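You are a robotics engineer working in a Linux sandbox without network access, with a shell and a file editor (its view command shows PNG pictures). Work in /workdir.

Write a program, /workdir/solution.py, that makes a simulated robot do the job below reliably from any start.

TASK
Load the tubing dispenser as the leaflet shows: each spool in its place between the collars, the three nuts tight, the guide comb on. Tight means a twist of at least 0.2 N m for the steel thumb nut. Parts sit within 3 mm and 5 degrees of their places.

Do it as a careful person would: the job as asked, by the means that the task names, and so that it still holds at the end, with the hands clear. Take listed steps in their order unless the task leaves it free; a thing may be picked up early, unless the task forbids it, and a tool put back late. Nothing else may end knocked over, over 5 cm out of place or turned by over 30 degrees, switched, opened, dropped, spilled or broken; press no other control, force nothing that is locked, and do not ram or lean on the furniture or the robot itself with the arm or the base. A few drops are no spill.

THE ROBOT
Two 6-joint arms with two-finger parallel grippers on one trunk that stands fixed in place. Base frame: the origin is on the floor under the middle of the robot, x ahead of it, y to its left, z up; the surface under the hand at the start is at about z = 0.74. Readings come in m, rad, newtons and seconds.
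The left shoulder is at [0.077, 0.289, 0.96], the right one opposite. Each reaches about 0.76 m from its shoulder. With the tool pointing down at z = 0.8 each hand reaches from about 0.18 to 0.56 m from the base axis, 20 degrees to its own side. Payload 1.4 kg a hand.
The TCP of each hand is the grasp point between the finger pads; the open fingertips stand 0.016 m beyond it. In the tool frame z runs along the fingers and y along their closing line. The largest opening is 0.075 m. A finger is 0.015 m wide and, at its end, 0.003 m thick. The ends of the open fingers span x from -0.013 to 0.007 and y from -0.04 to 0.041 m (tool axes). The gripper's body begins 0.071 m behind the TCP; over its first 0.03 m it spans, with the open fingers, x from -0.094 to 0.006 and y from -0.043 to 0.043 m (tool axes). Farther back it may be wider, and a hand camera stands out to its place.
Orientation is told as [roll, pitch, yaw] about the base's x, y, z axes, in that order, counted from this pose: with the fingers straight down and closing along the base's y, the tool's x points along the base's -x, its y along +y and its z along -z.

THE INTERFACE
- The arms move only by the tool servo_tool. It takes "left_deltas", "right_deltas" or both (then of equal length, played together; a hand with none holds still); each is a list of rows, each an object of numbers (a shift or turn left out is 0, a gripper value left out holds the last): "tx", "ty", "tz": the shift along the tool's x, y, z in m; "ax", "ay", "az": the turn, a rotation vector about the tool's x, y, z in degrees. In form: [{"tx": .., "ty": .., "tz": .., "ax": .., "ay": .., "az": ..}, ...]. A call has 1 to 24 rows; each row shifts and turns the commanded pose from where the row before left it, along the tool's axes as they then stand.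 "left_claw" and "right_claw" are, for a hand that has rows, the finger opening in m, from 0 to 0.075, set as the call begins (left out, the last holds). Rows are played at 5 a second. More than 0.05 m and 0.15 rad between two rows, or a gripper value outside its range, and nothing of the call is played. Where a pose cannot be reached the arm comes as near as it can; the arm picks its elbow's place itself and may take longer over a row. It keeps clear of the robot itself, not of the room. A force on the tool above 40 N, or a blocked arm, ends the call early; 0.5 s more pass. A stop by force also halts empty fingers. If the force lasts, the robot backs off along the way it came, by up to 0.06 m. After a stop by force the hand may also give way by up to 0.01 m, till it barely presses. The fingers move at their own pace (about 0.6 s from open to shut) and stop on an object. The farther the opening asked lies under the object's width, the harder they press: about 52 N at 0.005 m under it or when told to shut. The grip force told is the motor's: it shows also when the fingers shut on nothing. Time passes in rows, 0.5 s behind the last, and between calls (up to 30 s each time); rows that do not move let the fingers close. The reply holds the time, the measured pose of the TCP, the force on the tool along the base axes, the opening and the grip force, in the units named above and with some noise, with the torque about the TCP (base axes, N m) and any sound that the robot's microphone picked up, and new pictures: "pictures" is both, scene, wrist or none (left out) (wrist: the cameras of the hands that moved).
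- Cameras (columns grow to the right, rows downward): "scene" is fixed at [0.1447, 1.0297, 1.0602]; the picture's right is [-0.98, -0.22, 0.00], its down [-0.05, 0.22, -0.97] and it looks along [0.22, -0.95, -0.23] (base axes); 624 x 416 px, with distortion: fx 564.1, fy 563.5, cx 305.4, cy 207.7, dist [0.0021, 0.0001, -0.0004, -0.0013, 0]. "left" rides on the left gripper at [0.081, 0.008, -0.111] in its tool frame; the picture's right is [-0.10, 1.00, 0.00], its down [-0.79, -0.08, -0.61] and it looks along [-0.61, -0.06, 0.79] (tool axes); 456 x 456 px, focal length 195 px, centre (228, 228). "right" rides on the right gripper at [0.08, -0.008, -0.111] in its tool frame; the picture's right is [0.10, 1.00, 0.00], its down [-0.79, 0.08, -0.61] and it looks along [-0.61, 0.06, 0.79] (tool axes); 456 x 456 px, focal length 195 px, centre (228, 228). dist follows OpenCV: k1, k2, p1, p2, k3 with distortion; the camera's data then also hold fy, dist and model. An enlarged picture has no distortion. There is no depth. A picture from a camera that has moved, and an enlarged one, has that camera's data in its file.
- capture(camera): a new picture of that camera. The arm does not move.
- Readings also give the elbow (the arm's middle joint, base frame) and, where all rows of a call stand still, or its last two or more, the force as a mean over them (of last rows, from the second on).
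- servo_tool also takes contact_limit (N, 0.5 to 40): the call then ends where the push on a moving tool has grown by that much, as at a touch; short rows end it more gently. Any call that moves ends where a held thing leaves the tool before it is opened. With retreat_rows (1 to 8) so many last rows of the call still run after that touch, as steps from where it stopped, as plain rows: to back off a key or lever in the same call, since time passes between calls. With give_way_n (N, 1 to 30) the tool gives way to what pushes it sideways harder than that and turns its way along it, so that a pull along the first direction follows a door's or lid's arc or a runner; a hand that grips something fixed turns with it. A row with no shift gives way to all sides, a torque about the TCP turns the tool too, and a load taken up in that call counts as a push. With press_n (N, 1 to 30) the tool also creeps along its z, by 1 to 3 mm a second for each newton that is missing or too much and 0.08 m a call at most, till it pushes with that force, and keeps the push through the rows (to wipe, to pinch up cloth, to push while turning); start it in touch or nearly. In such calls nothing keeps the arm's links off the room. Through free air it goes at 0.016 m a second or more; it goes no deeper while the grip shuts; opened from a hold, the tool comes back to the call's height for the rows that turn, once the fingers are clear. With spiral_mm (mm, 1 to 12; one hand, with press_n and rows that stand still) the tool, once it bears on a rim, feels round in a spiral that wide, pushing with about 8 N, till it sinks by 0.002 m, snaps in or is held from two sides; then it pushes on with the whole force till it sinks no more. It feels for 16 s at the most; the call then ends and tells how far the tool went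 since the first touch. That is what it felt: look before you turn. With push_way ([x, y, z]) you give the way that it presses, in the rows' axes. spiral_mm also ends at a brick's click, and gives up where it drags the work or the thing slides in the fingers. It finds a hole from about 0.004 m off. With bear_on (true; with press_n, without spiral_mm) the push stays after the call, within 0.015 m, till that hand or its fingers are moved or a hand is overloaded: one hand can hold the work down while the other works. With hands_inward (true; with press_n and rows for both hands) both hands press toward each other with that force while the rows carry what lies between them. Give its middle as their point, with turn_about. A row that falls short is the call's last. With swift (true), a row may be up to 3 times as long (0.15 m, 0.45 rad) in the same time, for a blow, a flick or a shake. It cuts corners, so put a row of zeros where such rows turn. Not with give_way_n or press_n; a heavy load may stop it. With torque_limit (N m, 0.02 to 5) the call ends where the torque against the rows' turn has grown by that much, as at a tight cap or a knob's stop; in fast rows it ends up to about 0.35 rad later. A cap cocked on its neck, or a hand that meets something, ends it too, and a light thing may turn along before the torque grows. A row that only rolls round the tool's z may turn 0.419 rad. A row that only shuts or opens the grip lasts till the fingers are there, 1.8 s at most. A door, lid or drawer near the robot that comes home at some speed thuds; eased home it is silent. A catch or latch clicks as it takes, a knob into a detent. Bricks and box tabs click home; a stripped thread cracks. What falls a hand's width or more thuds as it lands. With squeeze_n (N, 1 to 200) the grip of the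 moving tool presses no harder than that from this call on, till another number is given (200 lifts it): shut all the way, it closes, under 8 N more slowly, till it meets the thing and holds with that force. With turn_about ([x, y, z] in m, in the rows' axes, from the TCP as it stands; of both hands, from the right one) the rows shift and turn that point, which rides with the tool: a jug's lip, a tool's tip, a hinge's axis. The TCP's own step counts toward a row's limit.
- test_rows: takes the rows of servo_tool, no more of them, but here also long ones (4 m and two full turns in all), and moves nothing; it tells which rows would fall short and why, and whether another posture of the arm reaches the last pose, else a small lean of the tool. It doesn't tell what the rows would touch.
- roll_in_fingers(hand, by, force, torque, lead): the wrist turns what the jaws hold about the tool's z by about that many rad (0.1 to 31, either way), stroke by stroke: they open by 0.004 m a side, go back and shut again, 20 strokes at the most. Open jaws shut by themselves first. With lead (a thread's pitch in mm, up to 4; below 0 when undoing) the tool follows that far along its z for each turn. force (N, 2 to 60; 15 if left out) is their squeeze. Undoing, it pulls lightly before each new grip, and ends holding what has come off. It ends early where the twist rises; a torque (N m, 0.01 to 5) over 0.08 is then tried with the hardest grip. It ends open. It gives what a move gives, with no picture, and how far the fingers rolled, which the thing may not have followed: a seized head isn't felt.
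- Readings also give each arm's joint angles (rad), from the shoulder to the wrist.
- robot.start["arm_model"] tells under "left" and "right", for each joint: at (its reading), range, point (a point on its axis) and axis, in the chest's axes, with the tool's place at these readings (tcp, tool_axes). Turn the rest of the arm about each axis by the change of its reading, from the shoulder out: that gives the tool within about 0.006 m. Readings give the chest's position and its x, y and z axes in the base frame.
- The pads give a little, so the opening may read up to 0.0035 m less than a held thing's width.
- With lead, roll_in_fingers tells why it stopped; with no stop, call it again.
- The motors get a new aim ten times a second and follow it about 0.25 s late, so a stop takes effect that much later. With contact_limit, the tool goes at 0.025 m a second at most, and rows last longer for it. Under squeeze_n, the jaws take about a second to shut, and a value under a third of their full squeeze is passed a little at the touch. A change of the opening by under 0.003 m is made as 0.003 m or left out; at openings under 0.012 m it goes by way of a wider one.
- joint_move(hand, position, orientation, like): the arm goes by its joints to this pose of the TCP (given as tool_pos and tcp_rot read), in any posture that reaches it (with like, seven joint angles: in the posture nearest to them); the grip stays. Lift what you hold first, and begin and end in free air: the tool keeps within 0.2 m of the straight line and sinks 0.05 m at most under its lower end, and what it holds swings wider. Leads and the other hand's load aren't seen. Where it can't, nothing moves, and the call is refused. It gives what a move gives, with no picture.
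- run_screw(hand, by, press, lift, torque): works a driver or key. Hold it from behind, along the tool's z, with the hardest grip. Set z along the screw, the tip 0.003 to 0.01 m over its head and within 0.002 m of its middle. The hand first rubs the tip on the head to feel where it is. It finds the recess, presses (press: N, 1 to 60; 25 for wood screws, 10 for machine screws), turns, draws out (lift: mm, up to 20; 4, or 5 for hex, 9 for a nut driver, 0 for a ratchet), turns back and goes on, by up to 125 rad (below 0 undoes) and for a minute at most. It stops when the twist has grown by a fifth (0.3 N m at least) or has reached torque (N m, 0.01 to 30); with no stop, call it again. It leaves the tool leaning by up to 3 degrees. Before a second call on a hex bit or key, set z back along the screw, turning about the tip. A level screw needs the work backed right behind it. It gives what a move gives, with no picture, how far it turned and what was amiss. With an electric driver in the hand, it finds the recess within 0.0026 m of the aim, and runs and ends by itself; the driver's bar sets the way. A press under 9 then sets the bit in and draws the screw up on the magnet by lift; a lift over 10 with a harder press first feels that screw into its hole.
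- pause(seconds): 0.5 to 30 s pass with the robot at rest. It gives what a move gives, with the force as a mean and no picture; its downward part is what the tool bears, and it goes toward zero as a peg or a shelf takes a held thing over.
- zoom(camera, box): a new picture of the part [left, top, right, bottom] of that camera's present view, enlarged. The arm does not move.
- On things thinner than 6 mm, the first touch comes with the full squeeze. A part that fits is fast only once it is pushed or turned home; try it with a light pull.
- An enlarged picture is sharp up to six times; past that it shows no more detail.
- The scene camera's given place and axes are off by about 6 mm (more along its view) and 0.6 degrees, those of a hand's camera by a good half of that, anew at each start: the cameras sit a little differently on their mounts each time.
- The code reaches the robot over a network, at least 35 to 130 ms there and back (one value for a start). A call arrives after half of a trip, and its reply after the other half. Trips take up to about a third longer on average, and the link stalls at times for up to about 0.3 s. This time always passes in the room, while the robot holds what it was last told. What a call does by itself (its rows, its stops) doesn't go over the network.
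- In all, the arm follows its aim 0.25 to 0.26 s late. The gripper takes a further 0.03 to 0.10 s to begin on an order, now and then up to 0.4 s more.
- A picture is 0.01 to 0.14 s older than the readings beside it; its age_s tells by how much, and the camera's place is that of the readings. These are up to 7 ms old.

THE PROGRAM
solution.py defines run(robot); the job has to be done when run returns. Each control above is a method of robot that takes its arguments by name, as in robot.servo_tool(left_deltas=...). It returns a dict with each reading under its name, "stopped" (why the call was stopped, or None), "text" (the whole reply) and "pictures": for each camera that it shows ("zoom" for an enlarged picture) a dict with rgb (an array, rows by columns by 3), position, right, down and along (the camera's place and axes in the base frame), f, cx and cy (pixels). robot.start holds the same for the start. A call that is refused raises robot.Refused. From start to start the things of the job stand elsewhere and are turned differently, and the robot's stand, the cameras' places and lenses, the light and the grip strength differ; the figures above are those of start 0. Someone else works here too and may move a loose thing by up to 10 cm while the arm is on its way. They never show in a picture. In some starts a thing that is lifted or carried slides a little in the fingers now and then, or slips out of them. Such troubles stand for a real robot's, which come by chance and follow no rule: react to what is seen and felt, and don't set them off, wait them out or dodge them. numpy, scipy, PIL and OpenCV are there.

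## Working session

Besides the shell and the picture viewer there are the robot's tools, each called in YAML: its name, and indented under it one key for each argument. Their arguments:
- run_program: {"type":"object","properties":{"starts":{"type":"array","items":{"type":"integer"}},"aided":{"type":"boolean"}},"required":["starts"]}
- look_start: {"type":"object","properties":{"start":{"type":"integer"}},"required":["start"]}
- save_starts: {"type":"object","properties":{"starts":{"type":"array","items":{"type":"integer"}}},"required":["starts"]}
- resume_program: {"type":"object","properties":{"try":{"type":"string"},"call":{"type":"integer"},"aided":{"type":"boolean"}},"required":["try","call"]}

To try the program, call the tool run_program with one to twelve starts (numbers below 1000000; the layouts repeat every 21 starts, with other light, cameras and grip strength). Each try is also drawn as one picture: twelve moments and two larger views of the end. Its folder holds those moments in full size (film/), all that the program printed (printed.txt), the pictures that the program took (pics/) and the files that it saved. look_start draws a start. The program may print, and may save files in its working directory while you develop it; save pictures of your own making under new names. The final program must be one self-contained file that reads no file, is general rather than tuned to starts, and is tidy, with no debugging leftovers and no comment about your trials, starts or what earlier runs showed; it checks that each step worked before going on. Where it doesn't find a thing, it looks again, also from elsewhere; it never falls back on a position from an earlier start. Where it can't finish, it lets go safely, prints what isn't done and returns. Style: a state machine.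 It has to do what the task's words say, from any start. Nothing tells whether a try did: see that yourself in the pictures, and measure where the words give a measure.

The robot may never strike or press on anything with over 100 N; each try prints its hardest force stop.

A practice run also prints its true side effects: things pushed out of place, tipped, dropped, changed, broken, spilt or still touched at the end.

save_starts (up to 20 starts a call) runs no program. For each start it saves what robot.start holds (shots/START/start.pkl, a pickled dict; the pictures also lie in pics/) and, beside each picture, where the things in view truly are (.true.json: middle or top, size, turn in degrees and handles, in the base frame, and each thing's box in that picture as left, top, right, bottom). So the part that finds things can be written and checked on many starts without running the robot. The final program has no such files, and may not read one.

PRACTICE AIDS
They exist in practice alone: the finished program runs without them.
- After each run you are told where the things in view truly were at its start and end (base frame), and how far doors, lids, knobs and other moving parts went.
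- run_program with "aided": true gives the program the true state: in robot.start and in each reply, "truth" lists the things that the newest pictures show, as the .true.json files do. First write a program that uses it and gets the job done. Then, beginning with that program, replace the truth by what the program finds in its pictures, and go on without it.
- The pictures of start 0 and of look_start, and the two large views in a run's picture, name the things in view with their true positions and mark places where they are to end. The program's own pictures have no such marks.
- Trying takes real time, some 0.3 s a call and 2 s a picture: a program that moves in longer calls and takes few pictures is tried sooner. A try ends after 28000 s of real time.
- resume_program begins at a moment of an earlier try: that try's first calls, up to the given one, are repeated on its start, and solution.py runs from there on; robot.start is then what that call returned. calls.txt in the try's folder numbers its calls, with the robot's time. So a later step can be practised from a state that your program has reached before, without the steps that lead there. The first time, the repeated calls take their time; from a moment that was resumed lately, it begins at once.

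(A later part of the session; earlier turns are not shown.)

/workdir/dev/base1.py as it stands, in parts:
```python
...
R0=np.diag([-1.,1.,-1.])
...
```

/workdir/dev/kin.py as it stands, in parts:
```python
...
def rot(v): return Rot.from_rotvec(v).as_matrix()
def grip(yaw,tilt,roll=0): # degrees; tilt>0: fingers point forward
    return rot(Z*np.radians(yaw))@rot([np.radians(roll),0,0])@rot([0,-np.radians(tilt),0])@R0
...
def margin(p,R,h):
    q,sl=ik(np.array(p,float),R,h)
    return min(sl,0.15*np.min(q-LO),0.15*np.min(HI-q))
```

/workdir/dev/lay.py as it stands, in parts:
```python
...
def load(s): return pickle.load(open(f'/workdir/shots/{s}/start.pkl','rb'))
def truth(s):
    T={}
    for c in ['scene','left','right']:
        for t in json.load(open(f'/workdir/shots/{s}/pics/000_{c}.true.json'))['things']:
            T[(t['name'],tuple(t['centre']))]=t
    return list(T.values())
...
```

View /workdir/start0/pics/000_scene.png

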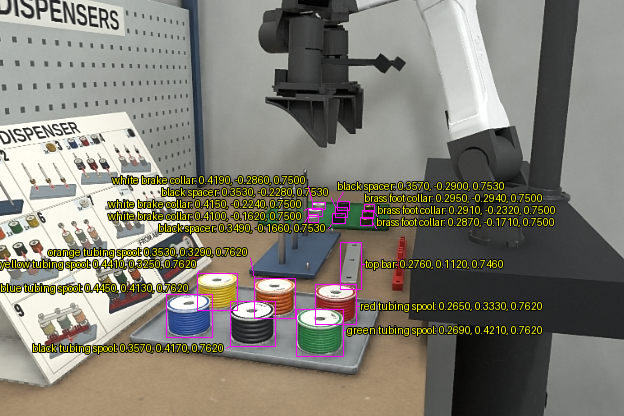

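View /workdir/start0/pics/000_right.png

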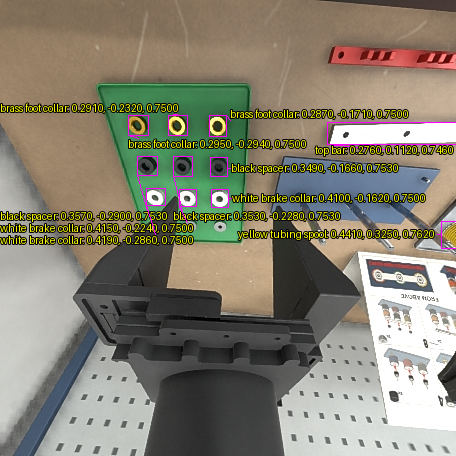

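View /workdir/start0/pics/000_left.png

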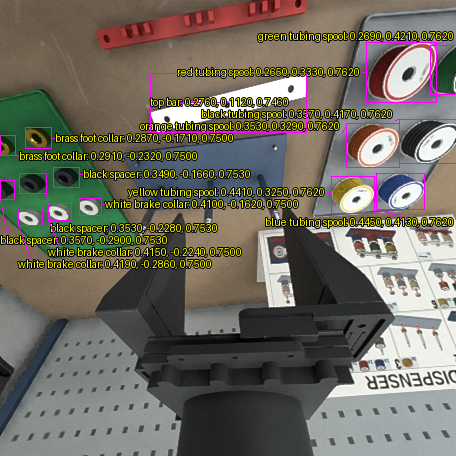

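```bash
cd /workdir; cat dev/fit0.py; cat dev/err1.py; python3 - <<'E'
import sys; sys.path.insert(0,'dev')
import pickle, numpy as np
from lay import *
B=pickle.load(open('tmp/bases.pkl','rb'))
for s in range(20):
    T=truth(s)
    bar=[t for t in T if 'bar' in t['name']]
    comb=[t for t in T if 'comb' in t['name']]
    print(s,np.round(B[s],3),[(t['centre'],t.get('yaw',t.get('turn'))) for t in bar+comb])
print(truth(0)[0])
E
```

```text
import numpy as np, cv2, pickle, sys
sys.path.insert(0,'/workdir/dev')
from kin import *
from scipy.ndimage import map_coordinates
def cam_of(pic):
    R=np.stack([pic['right'],pic['down'],pic['along']],1); U,_,V=np.linalg.svd(R)
    return np.array(pic['position'],float),U@V
def proj(pic,p,R,P):
    Q=(P-p)@R
    return np.stack([pic['cx']-0.5+pic['f']*Q[:,0]/Q[:,2],pic['cy']-0.5+pic['f']*Q[:,1]/Q[:,2]],1),Q
def seg(a,b,step=0.004):
    a,b=np.array(a,float),np.array(b,float); n=max(2,int(np.linalg.norm(b-a)/step)); t=(np.arange(n)+0.5)/n
    return a+np.outer(t,b-a),np.tile((b-a)/np.linalg.norm(b-a),(n,1))
def circ(c,r,n=24):
    a=np.arange(n)*2*np.pi/n; u=np.stack([np.cos(a),np.sin(a),0*a],1)
    return np.array(c)+r*u,np.cross(Z,u)
def sil(c,r,z0,z1,eye,step=0.004):
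    d=eye[:2]-np.array(c[:2]); L=np.linalg.norm(d); a0=np.arctan2(d[1],d[0]); da=np.arccos(min(1,r/L))
    out=[]
    for a in (a0+da,a0-da):
        x,y=c[0]+r*np.cos(a),c[1]+r*np.sin(a); out.append(seg([x,y,z0],[x,y,z1],step))
    return out
def hidden(P,eye,cyls):
    D=eye-P; h=np.zeros(len(P),bool)
    for x,y,r,z0,z1 in cyls:
        r-=0.0004; z0+=0.0003; z1-=0.0003
        o=P[:,:2]-[x,y]; a=(D[:,:2]**2).sum(1); b=(o*D[:,:2]).sum(1); c=(o*o).sum(1)-r*r
        q=b*b-a*c; s=np.sqrt(np.maximum(q,0)); t0,t1=(-b-s)/a,(-b+s)/a
        u0,u1=(z0-P[:,2])/D[:,2],(z1-P[:,2])/D[:,2]
        h|=(q>0)&(np.maximum(np.maximum(t0,np.minimum(u0,u1)),0)<np.minimum(np.minimum(t1,np.maximum(u0,u1)),1))
    return h
G=dict(pitch=0.088,zt=0.752,th=0.007,hl=0.128,front=0.065,back=0.044,sh=0.1125,tip=0.1325,rr=0.006,rt=0.0039,pinx=0.05,piny=0.109,pinh=0.012)
def model(eye,b,T,G=G):
    E=[];C=[]
    bx,by=b; zt=G['zt']
    cs=[(bx-G['front'],by-G['hl']),(bx+G['back'],by-G['hl']),(bx+G['back'],by+G['hl']),(bx-G['front'],by+G['hl'])]
    for i in range(4):
        a,c=np.array(cs[i]),np.array(cs[(i+1)%4]); n=np.array([(c-a)[1],-(c-a)[0]])
        z=zt-G['th'] if (eye[:2]-a)@n>0 else zt
        E.append((*seg([*a,z],[*c,z]),1))
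    for k in (-1,0,1):
        c=(bx,by+k*G['pitch'])
        E+=[(*e,0) for e in sil(c,G['rr'],zt,zt+G['sh'],eye)+sil(c,G['rt'],zt+G['sh'],zt+G['tip']-0.002,eye,0.002)]
        E.append((*circ([*c,zt+G['sh']],G['rr'],12),0)); E.append((*circ([*c,zt+G['tip']],0.003,10),0))
        C+=[(*c,G['rr'],zt,zt+G['sh']),(*c,G['rt'],zt,zt+G['tip'])]
    for k in (-1,1):
        c=(bx-G['pinx'],by+k*G['piny'])
        E+=[(*e,0) for e in sil(c,0.003,zt,zt+0.01,eye,0.002)]
    for t in T:
        c=t['centre']; r=t['size'][0]/2; z0,z1=t['foot_top_z']
        if 'bar' in t['name']:
            R=rot(Z*np.radians(t['yaw']))
            for k in (-1,0,1): E.append((*circ(np.array([c[0],c[1],z1])+R[:,0]*k*G['pitch'],0.0047,12),0))
            continue
        E.append((*circ([c[0],c[1],z1],r,24),0)); E.append((*circ([c[0],c[1],z1],0.0072,12),0))
        if 'spool' not in t['name']:
            E+=[(*e,0) for e in sil(c,r,z0,z1,eye)]
        C.append((c[0],c[1],r,z0,z1))
    P=np.concatenate([e[0] for e in E]); Tn=np.concatenate([e[1] for e in E]); K=np.concatenate([np.full(len(e[0]),e[2]) for e in E])
    return P,Tn,K,C
def grip_mask(pic):
    m=np.zeros((456,456),np.uint8)
    cv2.fillPoly(m,[np.array([(178,190),(68,295),(110,380),(150,456),(310,456),(345,380),(400,300),(283,190),(270,200),(270,290),(192,290),(190,200)])],1)
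    return m>0
def prep(pic):
    im=cv2.GaussianBlur(pic['rgb'].astype(np.float32),(0,0),0.7)
    s=im.sum(2)+20
    return np.sqrt(im+4)*16,(im[...,2]-im[...,0])/s*600
def match(pic,F,uv,n,K,rng):
    s=np.arange(-rng-1,rng+1.01,0.5)
    X=(uv[:,None,0]+s*n[:,None,0]).astype(np.float32); Y=(uv[:,None,1]+s*n[:,None,1]).astype(np.float32)
    a=cv2.remap(F[0],X,Y,cv2.INTER_LINEAR,borderMode=cv2.BORDER_REPLICATE); b=cv2.remap(F[1],X,Y,cv2.INTER_LINEAR,borderMode=cv2.BORDER_REPLICATE)
    g=np.where(K[:,None]==1,np.abs(b[:,2:]-b[:,:-2]),np.linalg.norm(a[:,2:]-a[:,:-2],axis=2)); s=s[1:-1]
    return g,s
def normals(pic,p,R,P,T):
    uv,Q=proj(pic,p,R,P); uv2,_=proj(pic,p,R,P+1e-4*T); t=uv2-uv; t/=np.linalg.norm(t,axis=1,keepdims=True)+1e-12
    return uv,Q,np.stack([-t[:,1],t[:,0]],1)
def visible(pic,uv,Q,mask,m=3):
    ok=(Q[:,2]>0.03)&(uv>m).all(1)&(uv<455-m).all(1)
    i=np.clip(uv.astype(int),0,455); return ok&~mask[i[:,1],i[:,0]]
def jac(pic,Q,n):
    g=np.stack([n[:,0],n[:,1],-(n[:,0]*Q[:,0]+n[:,1]*Q[:,1])/Q[:,2]],1)*(pic['f']/Q[:,2:])
    return np.concatenate([-g,np.cross(g,Q)],1)
def fit(pic,p,R,b,T,rngs=(10,8,6,5,4,3,3,2,2,2,1.5,1.5),G=G):
    F=prep(pic); mask=grip_mask(pic); p0,Ri=p.copy(),R.copy()
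    for rng in rngs:
        P,Tn,K,C=model(p,b,T,G)
        uv,Q,n=normals(pic,p,R,P,Tn)
        ok=visible(pic,uv,Q,mask)&~hidden(P,p,C)
        P,uv,Q,n,K=P[ok],uv[ok],Q[ok],n[ok],K[ok]
        g,s=match(pic,F,uv,n,K,rng)
        gw=g*np.exp(-0.5*(s/rng)**2); gw[:,1:-1]*=(g[:,1:-1]>=g[:,2:])&(g[:,1:-1]>=g[:,:-2])
        k=1+np.argmax(gw[:,1:-1],1); i=np.arange(len(k))
        a,c,d=g[i,k-1],g[i,k],g[i,k+1]
        r=s[k]+0.5*np.clip(0.5*(a-d)/np.minimum(a-2*c+d,-1e-6),-1,1)
        w0=np.clip((gw[i,k]-4)/20,0,1)
        J=jac(pic,Q,n); x=np.zeros(6)
        pr=np.diag([1/0.01]*3+[1/0.1]*3)**2*(rng/2)**2
        x0=np.r_[R.T@(p0-p),Rot.from_matrix(R.T@Ri).as_rotvec()]
        for it in range(5):
            w=w0/(1+((r-J@x)/(rng*0.25))**2)
            H=J.T@(J*w[:,None])+pr
            x=np.linalg.solve(H,J.T@(w*r)+pr@x0)
        p=p+R@x[:3]; R=R@rot(x[3:])
    res=r-J@x
    return p,R,dict(score=float((w0*(np.abs(res)<0.7)).sum()/len(w0)),n=len(w0),H=H,uv=uv,res=res,w=w0,P=P,nrm=n,ok=ok,m=uv+n*r[:,None])
def coarse(pic,p,R,b,T,span=7):
    F=prep(pic); mask=grip_mask(pic)
    gx=np.linalg.norm(cv2.Sobel(F[0],-1,1,0),axis=2); gy=np.linalg.norm(cv2.Sobel(F[0],-1,0,1),axis=2)
    Gx=cv2.GaussianBlur(np.minimum(gx,200),(0,0),2.0)-cv2.GaussianBlur(np.minimum(gx,200),(0,0),8); Gy=cv2.GaussianBlur(np.minimum(gy,200),(0,0),2.0)-cv2.GaussianBlur(np.minimum(gy,200),(0,0),8)
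    P,Tn,K,C=model(p,b,T); ok=~hidden(P,p,C); P,Tn=P[ok],Tn[ok]
    uv,Q,n=normals(pic,p,R,P,Tn); ok=visible(pic,uv,Q,mask,-20); P,n=P[ok],n[ok]
    out=[]
    for a in np.arange(-span,span+.1,1):
      for c in np.arange(-span,span+.1,1):
        for d in (-4,-2,0,2,4):
            Rn=R@rot(np.radians([a,c,d])); uv,Q=proj(pic,p,Rn,P); v=visible(pic,uv,Q,mask); i=uv[v].round().astype(int)
            out.append(((Gx[i[:,1],i[:,0]]*n[v,0]**2+Gy[i[:,1],i[:,0]]*n[v,1]**2).sum(),a,c,d))
    out.sort(reverse=True)
    return [R@rot(np.radians(o[1:])) for o in out[:4]]
def draw(pic,info,k=2):
    im=cv2.resize(pic['rgb'],None,fx=k,fy=k,interpolation=cv2.INTER_CUBIC)
    for (u,v),r,w in zip(info['uv'],info['res'],info['w']):
        cv2.circle(im,(int((u+.5)*k),int((v+.5)*k)),1,(0,255,0) if abs(r)<0.7 and w>0.2 else (255,0,0),-1)
    return im
if __name__=='__main__':
    np.set_printoptions(precision=1,suppress=True,linewidth=200)
    for run,b in (('006_start0',(0.383,0.076)),('006_start16',(0.589,-0.018))):
        D=pickle.load(open(f'runs/{run}/data.pkl','rb'))
        for i,L in enumerate(D['log']):
            pic=L['pic']; p,R=cam_of(pic)
            best=max((fit(pic,p,Rc,b,D['truth']) for Rc in coarse(pic,p,R,b,D['truth'])),key=lambda f:f[2]['score'])
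            L['fit']=best
            tp,tR=pose=np.array(L['r'][L['h']+'_tool_pos']),Rot.from_euler('xyz',L['r'][L['h']+'_tcp_rot']).as_matrix()@R0
            dR=best[1]@R.T
            print(run,i,L['h'],'score %.2f n %d'%(best[2]['score'],best[2]['n']),'cam',1000*(best[0]-p),'tcp',1000*(best[0]+dR@(tp-p)-tp),'rot',np.degrees(Rot.from_matrix(dR).as_rotvec()),'rot tool',tR.T@np.degrees(Rot.from_matrix(dR).as_rotvec()))
            cv2.imwrite(f'tmp/f_{run}_{i:02d}.png',draw(pic,best[2])[...,::-1])
        pickle.dump(D,open(f'tmp/{run}_fit.pkl','wb'))
import sys; sys.path.insert(0,'/workdir/dev')
from fit0 import *
np.set_printoptions(precision=2,suppress=True,linewidth=220)
def pose(r,h): return np.array(r[h+'_tool_pos']),Rot.from_euler('xyz',r[h+'_tcp_rot']).as_matrix()@R0
from scipy.optimize import least_squares
def torque(q,h):
    p,R,pts,ax=fk(q,h,True)
    B,S,E,J,W,_=pts
    ms=[((S+E)/2,1.4,1),((E+J)/2,1.0,2),((J+W)/2,0.45,3),(W+R[:,2]*0.02,0.4,4),(W+R[:,2]*0.075,0.6,5)]
    return np.array([sum(m*9.81*np.cross(c-pts[j],-Z)@ax[j] for c,m,k in ms if k>=j) for j in range(6)])
blocks=dict(off=(6,0.05),mt=(3,0.003),mr=(3,0.006),sag=(6,0.01),bl=(6,0.005),gain=(6,0.03),tr=(3,0.02),ln=(3,0.005),br=(2,0.02),tt=(3,0.02))
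for run in ('006_start0','006_start16'):
  D=pickle.load(open(f'tmp/{run}_fit.pkl','rb'))
  for h in ('right','left'):
    Ls=[L for L in D['log'] if L['h']==h]
    M=[(pose(L['r'],h)[1].T@(cam_of(L['pic'])[0]-pose(L['r'],h)[0]),pose(L['r'],h)[1].T@cam_of(L['pic'])[1]) for L in Ls]
    mp=np.mean([m[0] for m in M],0); mR=Rot.from_matrix([m[1] for m in M]).mean().as_matrix()
    S=[]; qp=None
    for L in Ls:
        p,R=cam_of(L['pic']); tR=R@mR.T; tp=p-tR@mp
        q=ik(tp,tR,h)[0]; qc=ik(*L['cmd'],h)[0]
        sg=np.clip((q-qp)/0.003,-1,1) if qp is not None else 0*q; qp=q
        if L['fit'][2]['score']>0.45:
            C=np.linalg.inv(L['fit'][2]['H'])*0.3+np.diag([0.0003]*3+[0.001]*3)**2
            S.append((q,torque(q,h),sg,np.linalg.cholesky(np.linalg.inv(C)).T,L['fit']))
    print(run,h,len(S),mp,np.round(mR,4).tolist())
    for use in ('off mt mr bl tr','off mt mr bl tr sag','off mt mr bl tr sag ln','off mt mr bl tr sag br','off mt mr bl tr sag gain'):
        use=use.split()
        def un(x):
            o={};i=0
            for k,(n,s) in blocks.items():
                if k in use: o[k]=x[i:i+n]*s; i+=n
                else: o[k]=np.zeros(n)
            return o
        def resid(x,raw=False):
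            o=un(x); out=[]
            for q,tau,sg,Wt,(p,R,I) in S:
                qq=q+o['off']+o['sag']*tau+o['bl']*sg+o['gain']*(q-S[0][0])
                tp,tR,pts,ax=fk(qq,h,True)
                for j in range(3): d=pts[j+2]-pts[j+1]; tp=tp+o['ln'][j]*d/np.linalg.norm(d)
                Rb=rot([*o['br'],0]); tp=pts[0]+Rb@(tp-pts[0]); tR=Rb@tR
                cp=tp+tR@(mp+o['mt'])+o['tr']; cR=tR@mR@rot(o['mr'])
                e=np.r_[R.T@(cp-p),Rot.from_matrix(R.T@cR).as_rotvec()]
                if raw:
                    t=mR.T@(-mp); out.append(np.r_[1000*R@(e[:3]+np.cross(e[3:],t)),np.degrees(R@e[3:])])
                else: out.append(Wt@e)
            if raw: return np.array(out)
            return np.r_[np.concatenate(out),x]
        r=least_squares(resid,np.zeros(sum(blocks[k][0] for k in use)),loss='soft_l1',f_scale=2); e=resid(r.x,True); o=un(r.x)
        print('  cost %.0f'%r.cost,'mad',np.median(np.abs(e),0),' '.join('%s %s'%(k,o[k]*(1000 if k in('mt','tr','ln','tt') else 100 if k=='gain' else 57.3)) for k in use))
0 [0.372 0.082 0.    0.19  0.103] [([0.276, 0.112, 0.746], 95.0)]
1 [0.442 0.072 0.    0.236 0.062] [([0.285, 0.059, 0.746], -86.0)]
2 [0.534 0.054 0.    0.429 0.077] [([0.676, -0.074, 0.746], 89.0), ([0.424, 0.042, 0.755], -81.0)]
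3 [ 0.414  0.196 -0.955  0.222  0.124] [([0.34, 0.153, 0.746], -89.0)]
4 [0.422 0.026 0.    0.283 0.008] [([0.559, -0.027, 0.746], -80.0)]
5 [0.522 0.049 0.    0.342 0.014] [([0.42, 0.043, 0.746], 78.0)]
6 [ 0.47   0.137 -0.699  0.281  0.117] [([0.364, 0.06, 0.746], -98.0)]
7 [ 3.93e-01 -1.04e-01 -9.00e+01  2.15e-01  5.00e-03] [([0.274, -0.056, 0.746], -99.0)]
8 [0.472 0.028 0.    0.368 0.089] [([0.658, 0.07, 0.746], 86.0)]
9 [0.517 0.108 0.    0.33  0.061] [([0.422, 0.114, 0.746], -95.0)]
10 [0.427 0.046 0.    0.253 0.128] [([0.319, -0.029, 0.746], 101.0)]
11 [0.516 0.044 0.    0.319 0.084] [([0.425, -0.023, 0.746], -80.0)]
12 [0.482 0.071 0.682 0.286 0.072] [([0.346, 0.059, 0.746], -88.0)]
13 [0.482 0.079 0.    0.297 0.082] [([0.372, 0.067, 0.746], -88.0)]
14 [0.528 0.084 0.    0.356 0.083] [([0.416, 0.112, 0.746], 92.0)]
15 [0.384 0.149 0.    0.201 0.053] [([0.263, 0.073, 0.746], 82.0)]
16 [ 0.578 -0.012  0.     0.419  0.008] [([0.47, 0.024, 0.746], -96.0)]
17 [0.485 0.015 0.868 0.298 0.054] [([0.36, 0.073, 0.746], -96.0)]
18 [0.53  0.026 0.    0.356 0.059] [([0.431, -0.002, 0.746], -95.0)]
19 [0.477 0.187 0.    0.294 0.122] [([0.373, 0.242, 0.746], -100.0)]
{'name': 'brass foot collar', 'centre': [0.287, -0.171, 0.75], 'size': [0.026, 0.026, 0.012], 'yaw': -86.0, 'tilt': 0, 'foot_top_z': [0.744, 0.756], 'box': [209, 115, 226, 136]}
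```

```bash
cd /workdir; python3 dev/err1.py 2>&1 | cut -c1-330
```

```text
006_start0 right 36 [ 0.08 -0.01 -0.11] [[0.0964, -0.7869, -0.6095], [0.9953, 0.0762, 0.059], [-0.0, -0.6124, 0.7906]]
  cost 386 mad [0.29 0.44 0.71 0.13 0.16 0.09] off [0.4  0.23 0.   3.54 2.16 2.17] mt [ 0.55  1.93 -4.58] mr [-0.19 -0.12 -0.12] bl [-0.15 -0.03 -0.02 -0.06 -0.09 -0.05] tr [14.88  0.43 -1.5 ]
  cost 263 mad [0.35 0.23 0.37 0.08 0.13 0.08] off [ 0.32 -0.87 -0.52  3.55  2.18  2.09] mt [ 0.47  1.76 -3.37] mr [-0.25 -0.1  -0.11] bl [-0.15 -0.05 -0.02 -0.04 -0.08 -0.03] tr [15.13  1.68 -1.73] sag [0.   0.08 0.17 0.17 0.62 0.  ]
  cost 260 mad [0.38 0.21 0.36 0.08 0.11 0.08] off [ 0.33 -0.7  -0.52  3.62  2.19  2.09] mt [ 0.56  1.7  -3.14] mr [-0.25 -0.1  -0.1 ] bl [-0.15 -0.06 -0.02 -0.04 -0.08 -0.03] tr [15.23  1.84 -2.63] sag [0.   0.07 0.13 0.17 0.64 0.  ] ln [ 0.11 -0.43 -0.9 ]
  cost 201 mad [0.31 0.25 0.24 0.05 0.08 0.06] off [ 0.43 -0.17  0.34  3.34  1.78  2.29] mt [ 0.48  1.68 -3.35] mr [-0.23 -0.2  -0.17] bl [-0.15 -0.04 -0.   -0.02 -0.06 -0.05] tr [16.37  0.52 -1.2 ] sag [0.   0.04 0.04 0.21 0.74 0.  ] br [-0.01 -0.6 ]
  cost 256 mad [0.39 0.22 0.36 0.07 0.12 0.07] off [ 0.32 -0.78 -0.32  3.39  2.13  1.97] mt [ 0.59  1.71 -3.71] mr [-0.13 -0.09 -0.1 ] bl [-0.15 -0.05 -0.01 -0.03 -0.08  0.  ] tr [15.11  1.8  -1.62] sag [ 0.    0.06  0.15  0.13 -0.01 -0.  ] gain [ 0.05 -0.07 -0.23 -0.16 -0.15 -0.23]
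006_start0 left 35 [ 0.08  0.01 -0.11] [[-0.0986, -0.787, -0.609], [0.9951, -0.0783, -0.06], [-0.0005, -0.612, 0.7909]]
  cost 569 mad [0.57 0.38 1.13 0.18 0.11 0.09] off [0.86 0.39 0.42 0.56 2.11 0.64] mt [ 4.16 -2.22  2.57] mr [-0.39 -0.21 -0.09] bl [-0.13 -0.01 -0.05 -0.05 -0.13 -0.11] tr [ 4.47 -1.12  3.7 ]
  cost 444 mad [0.59 0.33 0.62 0.16 0.22 0.08] off [ 0.79 -0.84 -0.86  0.68  2.24  0.58] mt [ 5.32 -1.49  5.32] mr [-0.44 -0.33 -0.19] bl [-0.12 -0.04  0.01 -0.03 -0.13 -0.1 ] tr [ 4.75 -2.81  4.57] sag [ 0.    0.13  0.23  0.68  0.5  -0.  ]
  cost 421 mad [0.48 0.36 0.57 0.16 0.23 0.08] off [ 0.71  0.09 -1.31  0.79  2.21  0.51] mt [ 4.72 -1.72  3.94] mr [-0.38 -0.33 -0.17] bl [-0.12 -0.02  0.03 -0.02 -0.13 -0.1 ] tr [ 4.83 -3.19  3.23] sag [-0.    0.08  0.19  0.49  0.27 -0.  ] ln [-1.75 -2.   -1.6 ]
  cost 342 mad [0.5  0.29 0.44 0.07 0.17 0.05] off [ 0.67 -0.15  0.49  0.69  1.8   0.56] mt [ 4.3  -1.68  4.17] mr [-0.24 -0.32 -0.17] bl [-0.12 -0.03 -0.02 -0.04 -0.1  -0.08] tr [ 4.24 -2.07  2.07] sag [-0.    0.07 -0.04  0.67  0.62 -0.  ] br [ 0.23 -0.62]
  cost 415 mad [0.43 0.32 0.58 0.16 0.23 0.08] off [ 0.73 -4.22 -0.06  1.69  2.2   0.55] mt [ 4.47 -1.66  3.9 ] mr [-0.44 -0.35 -0.19] bl [-0.12 -0.01  0.03 -0.02 -0.13 -0.1 ] tr [ 4.78 -3.21 -1.54] sag [-0.    0.46 -0.02  0.06  0.   -0.  ] gain [ 0.05 -4.66 -0.65 -1.7  -0.41  0.11]
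006_start16 right 36 [ 0.08 -0.01 -0.11] [[0.0982, -0.7869, -0.6092], [0.9952, 0.0778, 0.0601], [0.0001, -0.6122, 0.7907]]
  cost 328 mad [0.44 0.24 0.52 0.1  0.13 0.07] off [-0.1   0.4  -0.39  2.73  0.03 -0.05] mt [-1.23  1.25 -3.06] mr [-0.3  -0.26 -0.24] bl [-0.18 -0.02  0.01 -0.04 -0.12 -0.08] tr [ 9.59 -1.12 -2.95]
  cost 269 mad [0.43 0.27 0.37 0.11 0.12 0.05] off [-0.13 -0.54 -1.04  2.57  0.16 -0.07] mt [-0.75  0.95 -0.74] mr [-0.48 -0.18 -0.17] bl [-0.17 -0.04  0.02  0.01 -0.08 -0.05] tr [ 9.65 -0.3  -1.54] sag [-0.    0.07  0.16  0.41  1.23 -0.  ]
  cost 264 mad [0.47 0.3  0.39 0.1  0.12 0.05] off [-0.18 -0.35 -0.85  2.76  0.15 -0.11] mt [-0.12  0.88  0.57] mr [-0.49 -0.16 -0.16] bl [-0.16 -0.04  0.01  0.   -0.08 -0.05] tr [ 9.14  0.12 -3.74] sag [-0.    0.06  0.08  0.37  1.31 -0.  ] ln [ 1.09  0.59 -2.88]
  cost 226 mad [0.29 0.19 0.34 0.05 0.09 0.05] off [ 0.07  0.22 -0.35  2.39  0.01  0.2 ] mt [-0.92  0.79 -0.36] mr [-0.39 -0.25 -0.21] bl [-0.17 -0.04  0.01  0.   -0.09 -0.04] tr [ 9.85 -2.42 -0.63] sag [ 0.    0.05  0.08  0.27  1.36 -0.  ] br [ 0.   -0.64]
  cost 257 mad [0.41 0.23 0.29 0.09 0.12 0.06] off [-0.1   0.96 -0.86  2.56  0.22 -0.07] mt [-0.48  0.91 -0.22] mr [-0.6  -0.18 -0.18] bl [-0.17 -0.05  0.03  0.01 -0.08 -0.05] tr [10.86  0.1  -1.22] sag [ 0.   -0.09  0.23  0.36 -0.08  0.  ] gain [ 0.27  1.25 -0.52 -0.29 -1.17  0.15]
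006_start16 left 30 [ 0.08  0.01 -0.11] [[-0.0966, -0.7869, -0.6094], [0.9953, -0.0764, -0.0592], [0.0001, -0.6123, 0.7906]]
  cost 422 mad [0.56 0.4  0.82 0.08 0.11 0.06] off [ 0.09  0.24  0.47  3.46  0.12 -1.08] mt [-1.52  1.86  0.15] mr [-0.29 -0.02 -0.06] bl [-0.18 -0.04 -0.07 -0.05 -0.11 -0.05] tr [17.03  0.    3.98]
  cost 399 mad [0.53 0.43 0.74 0.08 0.09 0.06] off [ 0.1  -1.2  -0.61  3.71  0.12 -1.07] mt [-1.86  1.78  0.2 ] mr [-0.31 -0.   -0.05] bl [-0.18 -0.05 -0.03 -0.04 -0.1  -0.04] tr [17.34  0.13  3.36] sag [ 0.    0.11  0.22 -0.31  0.36  0.  ]
  cost 348 mad [0.43 0.3  0.54 0.08 0.08 0.06] off [ 0.01  1.08 -0.61  3.58  0.09 -1.14] mt [-0.54  1.65  3.  ] mr [-0.28 -0.04 -0.07] bl [-0.16 -0.03 -0.01 -0.01 -0.1  -0.04] tr [17.39 -0.74  4.2 ] sag [-0.    0.05 -0.   -0.54  0.39 -0.  ] ln [ -0.44   0.3  -10.89]
  cost 382 mad [0.54 0.39 0.58 0.1  0.09 0.05] off [ 0.06 -2.    1.42  3.79 -0.14 -0.99] mt [-2.45  1.92 -0.64] mr [-0.33  0.03 -0.03] bl [-0.17 -0.06 -0.03 -0.03 -0.08 -0.03] tr [17.87 -0.1   1.1 ] sag [ 0.    0.15 -0.15 -0.14  0.38 -0.  ] br [0.32 0.11]
  cost 378 mad [0.62 0.43 0.73 0.09 0.1  0.07] off [ 0.19  0.63 -1.99  5.02  0.05 -0.98] mt [-1.62  1.6   1.98] mr [-0.75  0.09  0.03] bl [-0.18 -0.05 -0.04 -0.02 -0.09 -0.03] tr [20.08 -0.3   0.9 ] sag [ 0.   -0.1   0.51 -0.99  0.11  0.  ] gain [ 0.55  2.51 -0.21 -1.27 -1.18  0.64]
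```

```bash
cd /workdir; cat > tmp/r1.py <<'E'
import sys; sys.path.insert(0,'dev')
from kin import *
import pickle
B=pickle.load(open('tmp/bases.pkl','rb'))
# best margin for bar place by roll & offset
for name,(bx,by) in dict(s16=(0.59,0.02),s2=(0.545,0.05),s14=(0.54,0.084),s18=(0.54,0.026),s12=(0.49,0.07),s0=(0.39,0.07)).items():
  for roll in (0,5,10,15):
    out=[]
    for off in (0,0.044,0.07,0.1):
        best=(-9,)
        for h in ('left','right'):
            for o in (-off,off):
                for yaw in (90,-90):
                    for t in range(-70,71,5):
                        R=rot([0,-np.radians(roll),0])@grip(yaw,t)
                        m=margin([bx,by+o,0.9],R,h)
                        if m>best[0]: best=(round(m,3),h[0],o,yaw,t)
        out.append(best)
    print(name,roll,[tuple(float(x) if not isinstance(x,str) else x for x in o) for o in out])
E
python3 tmp/r1.py
```

```text
s16 0 [(0.021, 'l', 0.0, -90.0, 70.0), (0.022, 'l', 0.044, 90.0, -70.0), (0.021, 'r', -0.07, -90.0, -65.0), (0.021, 'r', -0.1, -90.0, -70.0)]
s16 5 [(0.033, 'l', 0.0, -90.0, 70.0), (0.033, 'r', -0.044, 90.0, 70.0), (0.033, 'r', -0.07, 90.0, 70.0), (0.031, 'r', -0.1, 90.0, 70.0)]
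s16 10 [(0.045, 'l', 0.0, -90.0, 70.0), (0.046, 'l', 0.044, -90.0, 70.0), (0.046, 'r', -0.07, 90.0, 70.0), (0.044, 'r', -0.1, 90.0, 70.0)]
s16 15 [(0.057, 'l', 0.0, -90.0, 70.0), (0.059, 'l', 0.044, -90.0, 70.0), (0.059, 'r', -0.07, 90.0, 70.0), (0.057, 'r', -0.1, 90.0, 70.0)]
s2 0 [(0.056, 'l', 0.0, -90.0, 70.0), (0.064, 'l', -0.044, -90.0, 70.0), (0.061, 'r', -0.07, 90.0, 70.0), (0.056, 'r', -0.1, 90.0, 70.0)]
s2 5 [(0.07, 'l', 0.0, -90.0, 65.0), (0.07, 'r', -0.044, 90.0, 70.0), (0.072, 'l', -0.07, -90.0, 70.0), (0.07, 'r', -0.1, 90.0, 65.0)]
s2 10 [(0.078, 'l', 0.0, -90.0, 60.0), (0.079, 'l', -0.044, -90.0, 65.0), (0.08, 'r', -0.07, 90.0, 65.0), (0.078, 'r', -0.1, 90.0, 60.0)]
s2 15 [(0.092, 'l', 0.0, -90.0, 60.0), (0.091, 'l', 0.044, -90.0, 55.0), (0.091, 'l', 0.07, -90.0, 55.0), (0.092, 'r', -0.1, 90.0, 60.0)]
s14 0 [(0.059, 'l', 0.0, -90.0, 65.0), (0.062, 'r', -0.044, 90.0, 70.0), (0.067, 'r', -0.07, 90.0, 70.0), (0.067, 'l', -0.1, -90.0, 70.0)]
s14 5 [(0.068, 'l', 0.0, -90.0, 60.0), (0.074, 'l', -0.044, -90.0, 65.0), (0.072, 'l', -0.07, -90.0, 65.0), (0.073, 'r', -0.1, 90.0, 65.0)]
s14 10 [(0.083, 'l', 0.0, -90.0, 60.0), (0.081, 'l', -0.044, -90.0, 60.0), (0.082, 'l', -0.07, -90.0, 65.0), (0.081, 'r', -0.1, 90.0, 65.0)]
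s14 15 [(0.095, 'l', 0.0, -90.0, 55.0), (0.094, 'l', -0.044, -90.0, 60.0), (0.092, 'l', -0.07, -90.0, 60.0), (0.092, 'r', -0.1, 90.0, 60.0)]
s18 0 [(0.065, 'r', 0.0, 90.0, 70.0), (0.066, 'l', -0.044, -90.0, 70.0), (0.061, 'l', -0.07, -90.0, 70.0), (0.06, 'r', -0.1, 90.0, 65.0)]
s18 5 [(0.074, 'l', 0.0, -90.0, 65.0), (0.073, 'r', -0.044, 90.0, 65.0), (0.073, 'r', -0.07, 90.0, 65.0), (0.068, 'r', -0.1, 90.0, 65.0)]
s18 10 [(0.08, 'l', 0.0, -90.0, 65.0), (0.084, 'l', 0.044, -90.0, 60.0), (0.082, 'l', 0.07, -90.0, 60.0), (0.084, 'r', -0.1, 90.0, 60.0)]
s18 15 [(0.094, 'l', 0.0, -90.0, 60.0), (0.094, 'l', 0.044, -90.0, 55.0), (0.096, 'l', 0.07, -90.0, 55.0), (0.095, 'r', -0.1, 90.0, 55.0)]
s12 0 [(0.092, 'l', 0.0, -90.0, 55.0), (0.09, 'l', 0.044, -90.0, 55.0), (0.091, 'r', -0.07, 90.0, 60.0), (0.088, 'r', -0.1, 90.0, 55.0)]
s12 5 [(0.101, 'l', 0.0, -90.0, 50.0), (0.104, 'l', 0.044, -90.0, 50.0), (0.103, 'l', 0.07, -90.0, 50.0), (0.104, 'r', -0.1, 90.0, 55.0)]
s12 10 [(0.115, 'l', 0.0, -90.0, 50.0), (0.117, 'l', 0.044, -90.0, 45.0), (0.113, 'l', 0.07, -90.0, 40.0), (0.11, 'r', -0.1, 90.0, 50.0)]
s12 15 [(0.129, 'l', 0.0, -90.0, 45.0), (0.126, 'l', -0.044, -90.0, 50.0), (0.119, 'r', -0.07, 90.0, 55.0), (0.127, 'r', -0.1, 90.0, 50.0)]
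s0 0 [(0.134, 'l', 0.0, -90.0, 40.0), (0.142, 'l', -0.044, -90.0, 40.0), (0.135, 'r', -0.07, 90.0, 45.0), (0.141, 'r', -0.1, 90.0, 40.0)]
s0 5 [(0.144, 'l', 0.0, -90.0, 40.0), (0.151, 'l', -0.044, -90.0, 40.0), (0.147, 'l', -0.07, -90.0, 40.0), (0.15, 'r', -0.1, 90.0, 40.0)]
s0 10 [(0.157, 'l', 0.0, -90.0, 35.0), (0.161, 'l', -0.044, -90.0, 35.0), (0.162, 'r', -0.07, 90.0, 40.0), (0.16, 'r', -0.1, 90.0, 35.0)]
s0 15 [(0.16, 'r', 0.0, 90.0, 50.0), (0.165, 'l', -0.044, -90.0, 35.0), (0.165, 'r', -0.07, 90.0, 40.0), (0.164, 'r', -0.1, 90.0, 30.0)]
```

```bash
cd /workdir; for d in runs/*; do echo $d $(ls $d/pics 2>/dev/null | wc -l) $(ls $d/pics 2>/dev/null | grep -c zoom); done; ls tmp | grep -v '^f_' | head -50; python3 - <<'E'
import sys; sys.path.insert(0,'dev')
from lay import *; from kin import *
np.set_printoptions(precision=4,suppress=True,linewidth=200)
for h in ('left','right'):
    M=[];RR=[]
    for s in range(20):
        r=load(s); p=np.array(r[h+'_tool_pos']); R=Rot.from_euler('xyz',r[h+'_tcp_rot']).as_matrix()@R0
        c=r['pictures'][h]; Rc=np.stack([c['right'],c['down'],c['along']],1)
        M.append(np.r_[R.T@(c['position']-p),Rot.from_matrix(R.T@Rc).as_rotvec(),c['f'],c['cx'],c['cy']])
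    M=np.array(M); print(h,M.mean(0),M.std(0))
print([ (load(s)['chest position'],np.round(np.array(load(s)['chest axes'])[0],4).tolist()) for s in range(0,20,3)])
print(load(0).keys()); print(load(0)['pictures']['left'].keys())
E
```

```text
runs/002_start0 20 14
runs/003_start0 6 0
runs/004_start0 32 16
runs/005_start0 26 18
runs/006_start0 150 0
runs/006_start16 150 0
runs/007_start16 6 0
006_start0_fit.pkl
006_start16_fit.pkl
bases.pkl
m.png
m2.png
o1.png
o2.png
r1.py
scenes0.png
scenes1.png
left [  0.0805   0.008   -0.1104  -0.4964  -0.5478   1.6017 195.4    228.     228.    ] [0.0005 0.0005 0.0004 0.0013 0.0014 0.0009 0.     0.     0.    ]
right [  0.0805  -0.0079  -0.1098  -0.5329  -0.4843   1.4153 195.4    228.     228.    ] [0.0004 0.0003 0.0003 0.0012 0.0015 0.0008 0.     0.     0.    ]
[([0.0001, 0.0001, 0.9599], [1.0, -0.0002, 0.0]), ([-0.0001, -0.0, 0.9601], [1.0, 0.0, 0.0]), ([0.0001, -0.0001, 0.96], [1.0, -0.0002, 0.0]), ([0.0001, 0.0001, 0.96], [1.0, 0.0, 0.0]), ([0.0, -0.0001, 0.9601], [1.0, -0.0002, 0.0]), ([0.0001, 0.0001, 0.9599], [1.0, -0.0002, 0.0]), ([0.0002, 0.0001, 0.96], [1.0, 0.0, 0.0])]
dict_keys(['stopped', 'text', 'clock', 'left_tool_pos', 'left_tcp_rot', 'left_force', 'left_moment', 'left_opening', 'left_grip_force', 'left_joint angles', 'left_elbow', 'right_tool_pos', 'right_tcp_rot', 'right_force', 'right_moment', 'right_opening', 'right_grip_force', 'right_joint angles', 'right_elbow', 'chest position', 'chest axes', 'pictures', 'arm_model'])
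dict_keys(['position', 'right', 'down', 'along', 'f', 'cx', 'cy', 'age_s', 'rgb'])
```

```bash
cd /workdir; for r in 002 004 005; do python3 dev/mont.py tmp/m$r.png 6 runs/${r}_start0/pics/*zoom*.png; done; ls runs/002_start0/pics runs/004_start0/pics runs/005_start0/pics | grep png; cat dev/mont.py
```

```text
000_left.png
000_right.png
000_scene.png
001_zoom.png
002_zoom.png
003_zoom.png
004_zoom.png
005_zoom.png
006_zoom.png
007_zoom.png
000_left.png
000_right.png
000_scene.png
003_left.png
004_zoom.png
007_left.png
008_zoom.png
011_left.png
014_left.png
016_right.png
017_zoom.png
018_zoom.png
019_zoom.png
020_zoom.png
021_zoom.png
022_zoom.png
000_left.png
000_right.png
000_scene.png
005_zoom.png
006_zoom.png
009_zoom.png
010_zoom.png
013_zoom.png
014_zoom.png
015_left.png
016_zoom.png
022_zoom.png
023_zoom.png
import sys
from PIL import Image, ImageDraw
out=sys.argv[1]; cols=int(sys.argv[2]); fs=sys.argv[3:]
ims=[Image.open(f).convert('RGB') for f in fs]
w=max(i.width for i in ims); h=max(i.height for i in ims)
rows=(len(ims)+cols-1)//cols
W=Image.new('RGB',(w*cols,h*rows))
for k,i in enumerate(ims):
    ImageDraw.Draw(i).text((2,2),fs[k].split('/')[-1],fill=(255,0,255))
    W.paste(i,((k%cols)*w,(k//cols)*h))
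W.save(out)
```

View /workdir/tmp/m004.png

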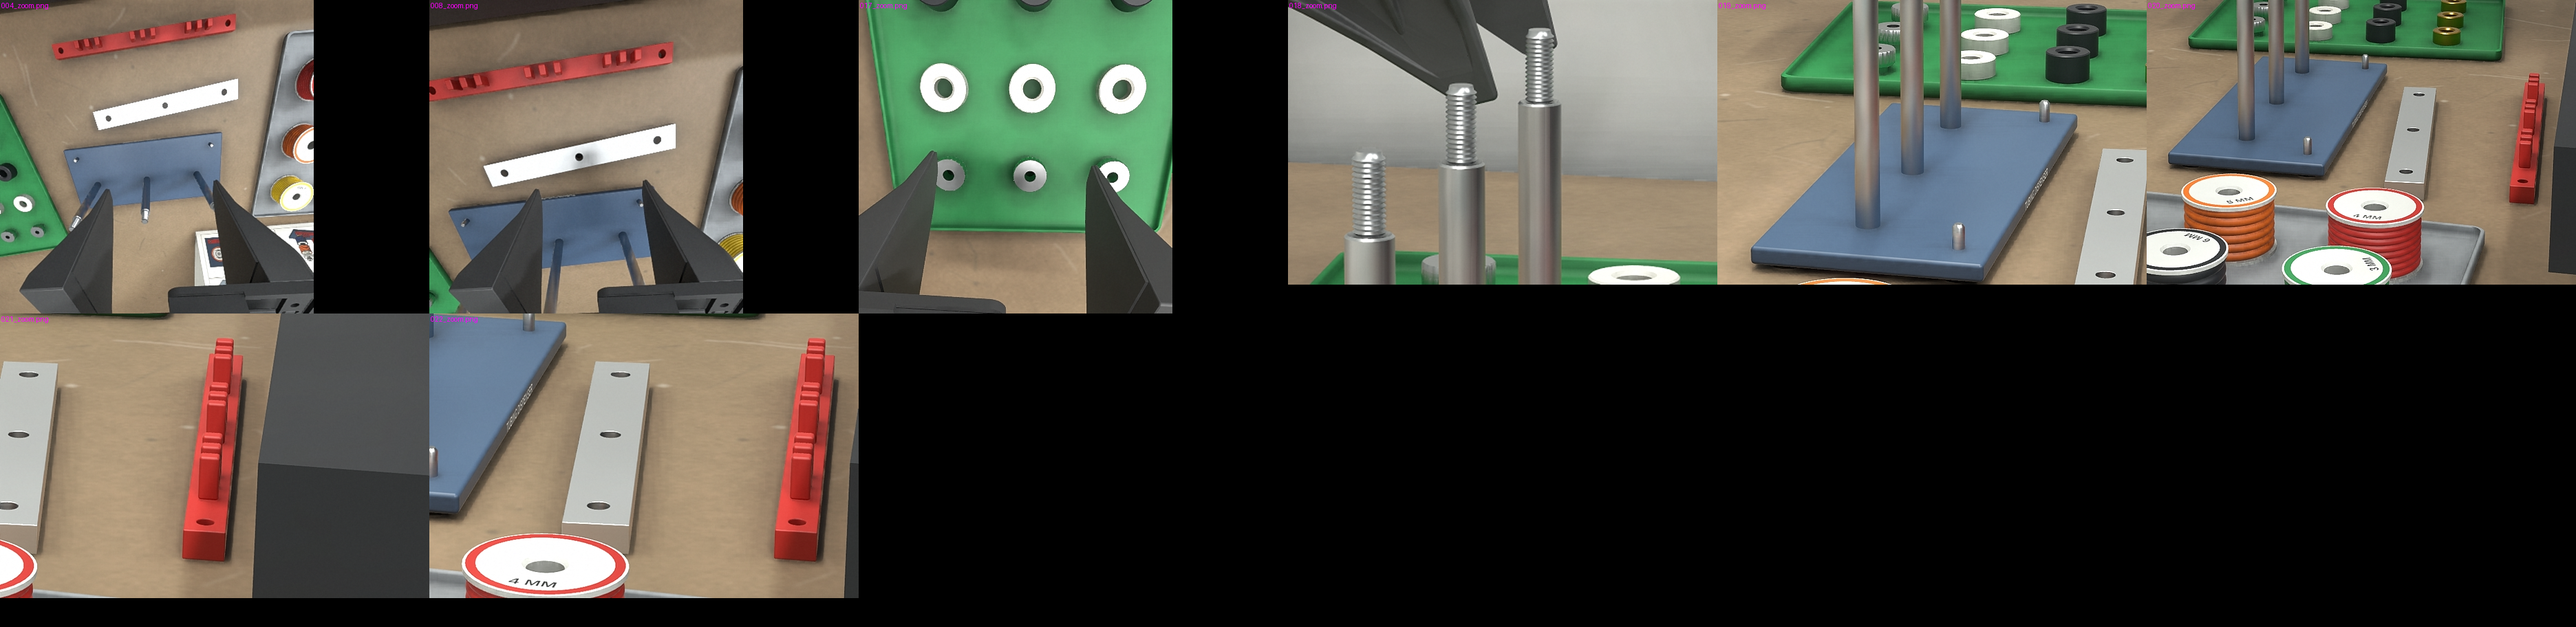

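View /workdir/tmp/m005.png

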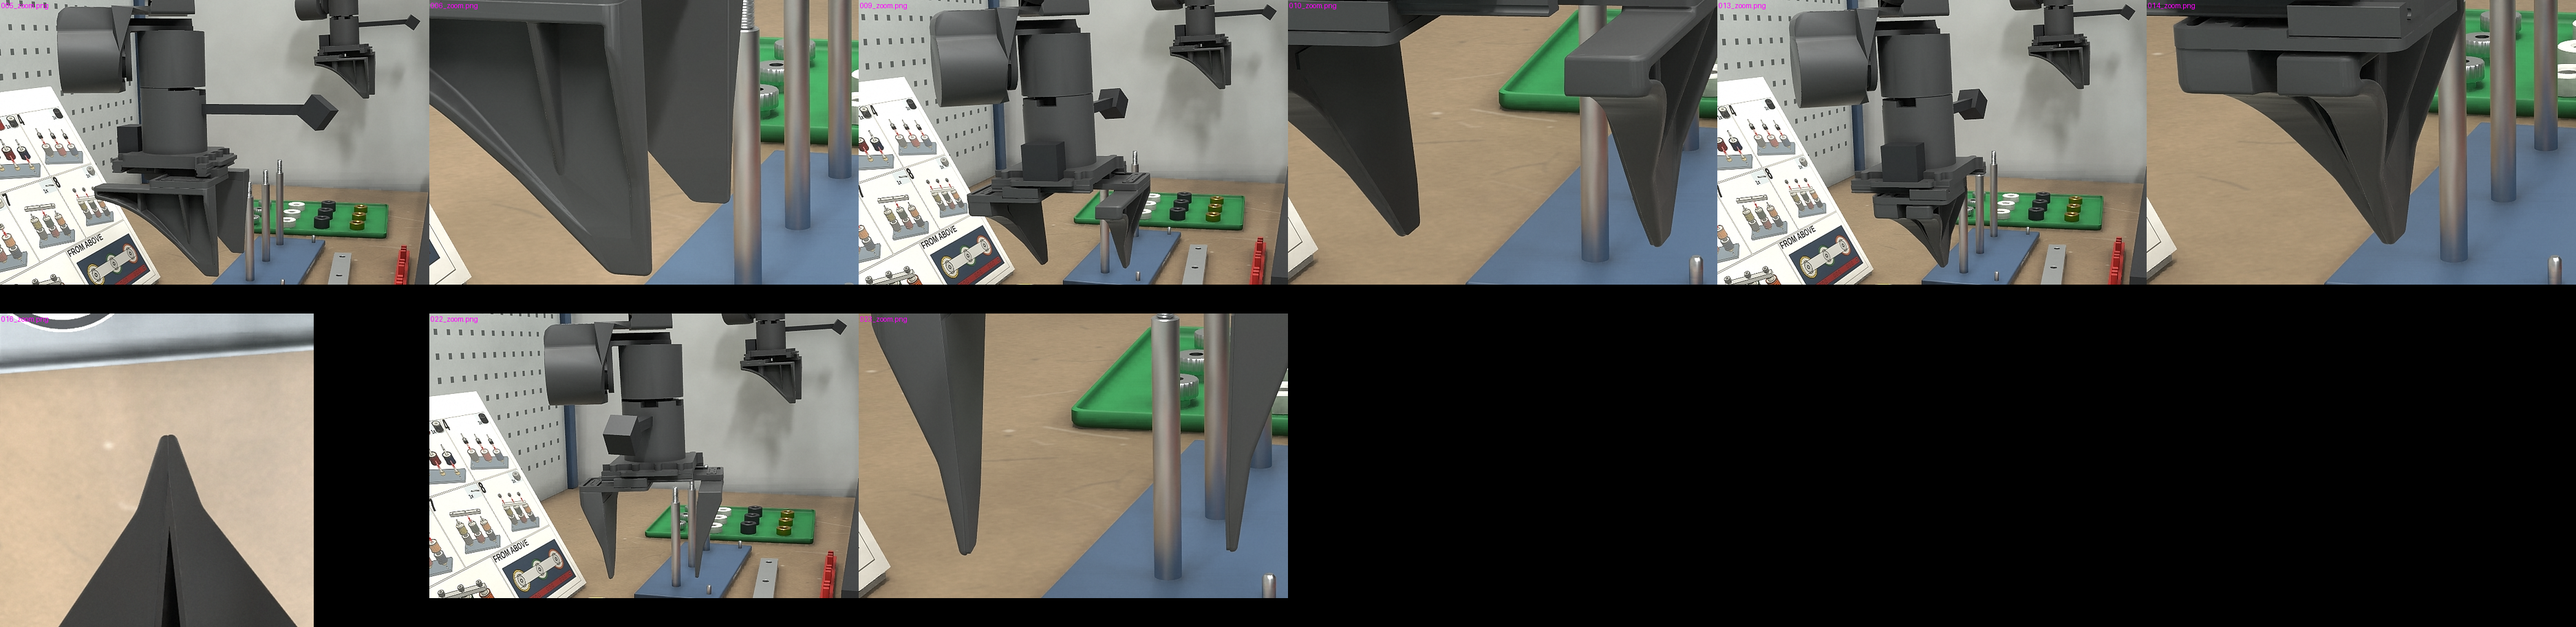

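```bash
cd /workdir; cat dev/base1.py > solution.py; cat >> solution.py <<'E'
def run(robot):
    out={}
    for h in ('left','right'):
        r=robot.zoom(camera=h,box=[140,150,320,330]); out[h]=(r['pictures']['zoom'],r[h+'_opening'],robot.start['pictures'][h])
    pickle.dump(out,open('f.pkl','wb'))
E
```

```text
(no output)
```

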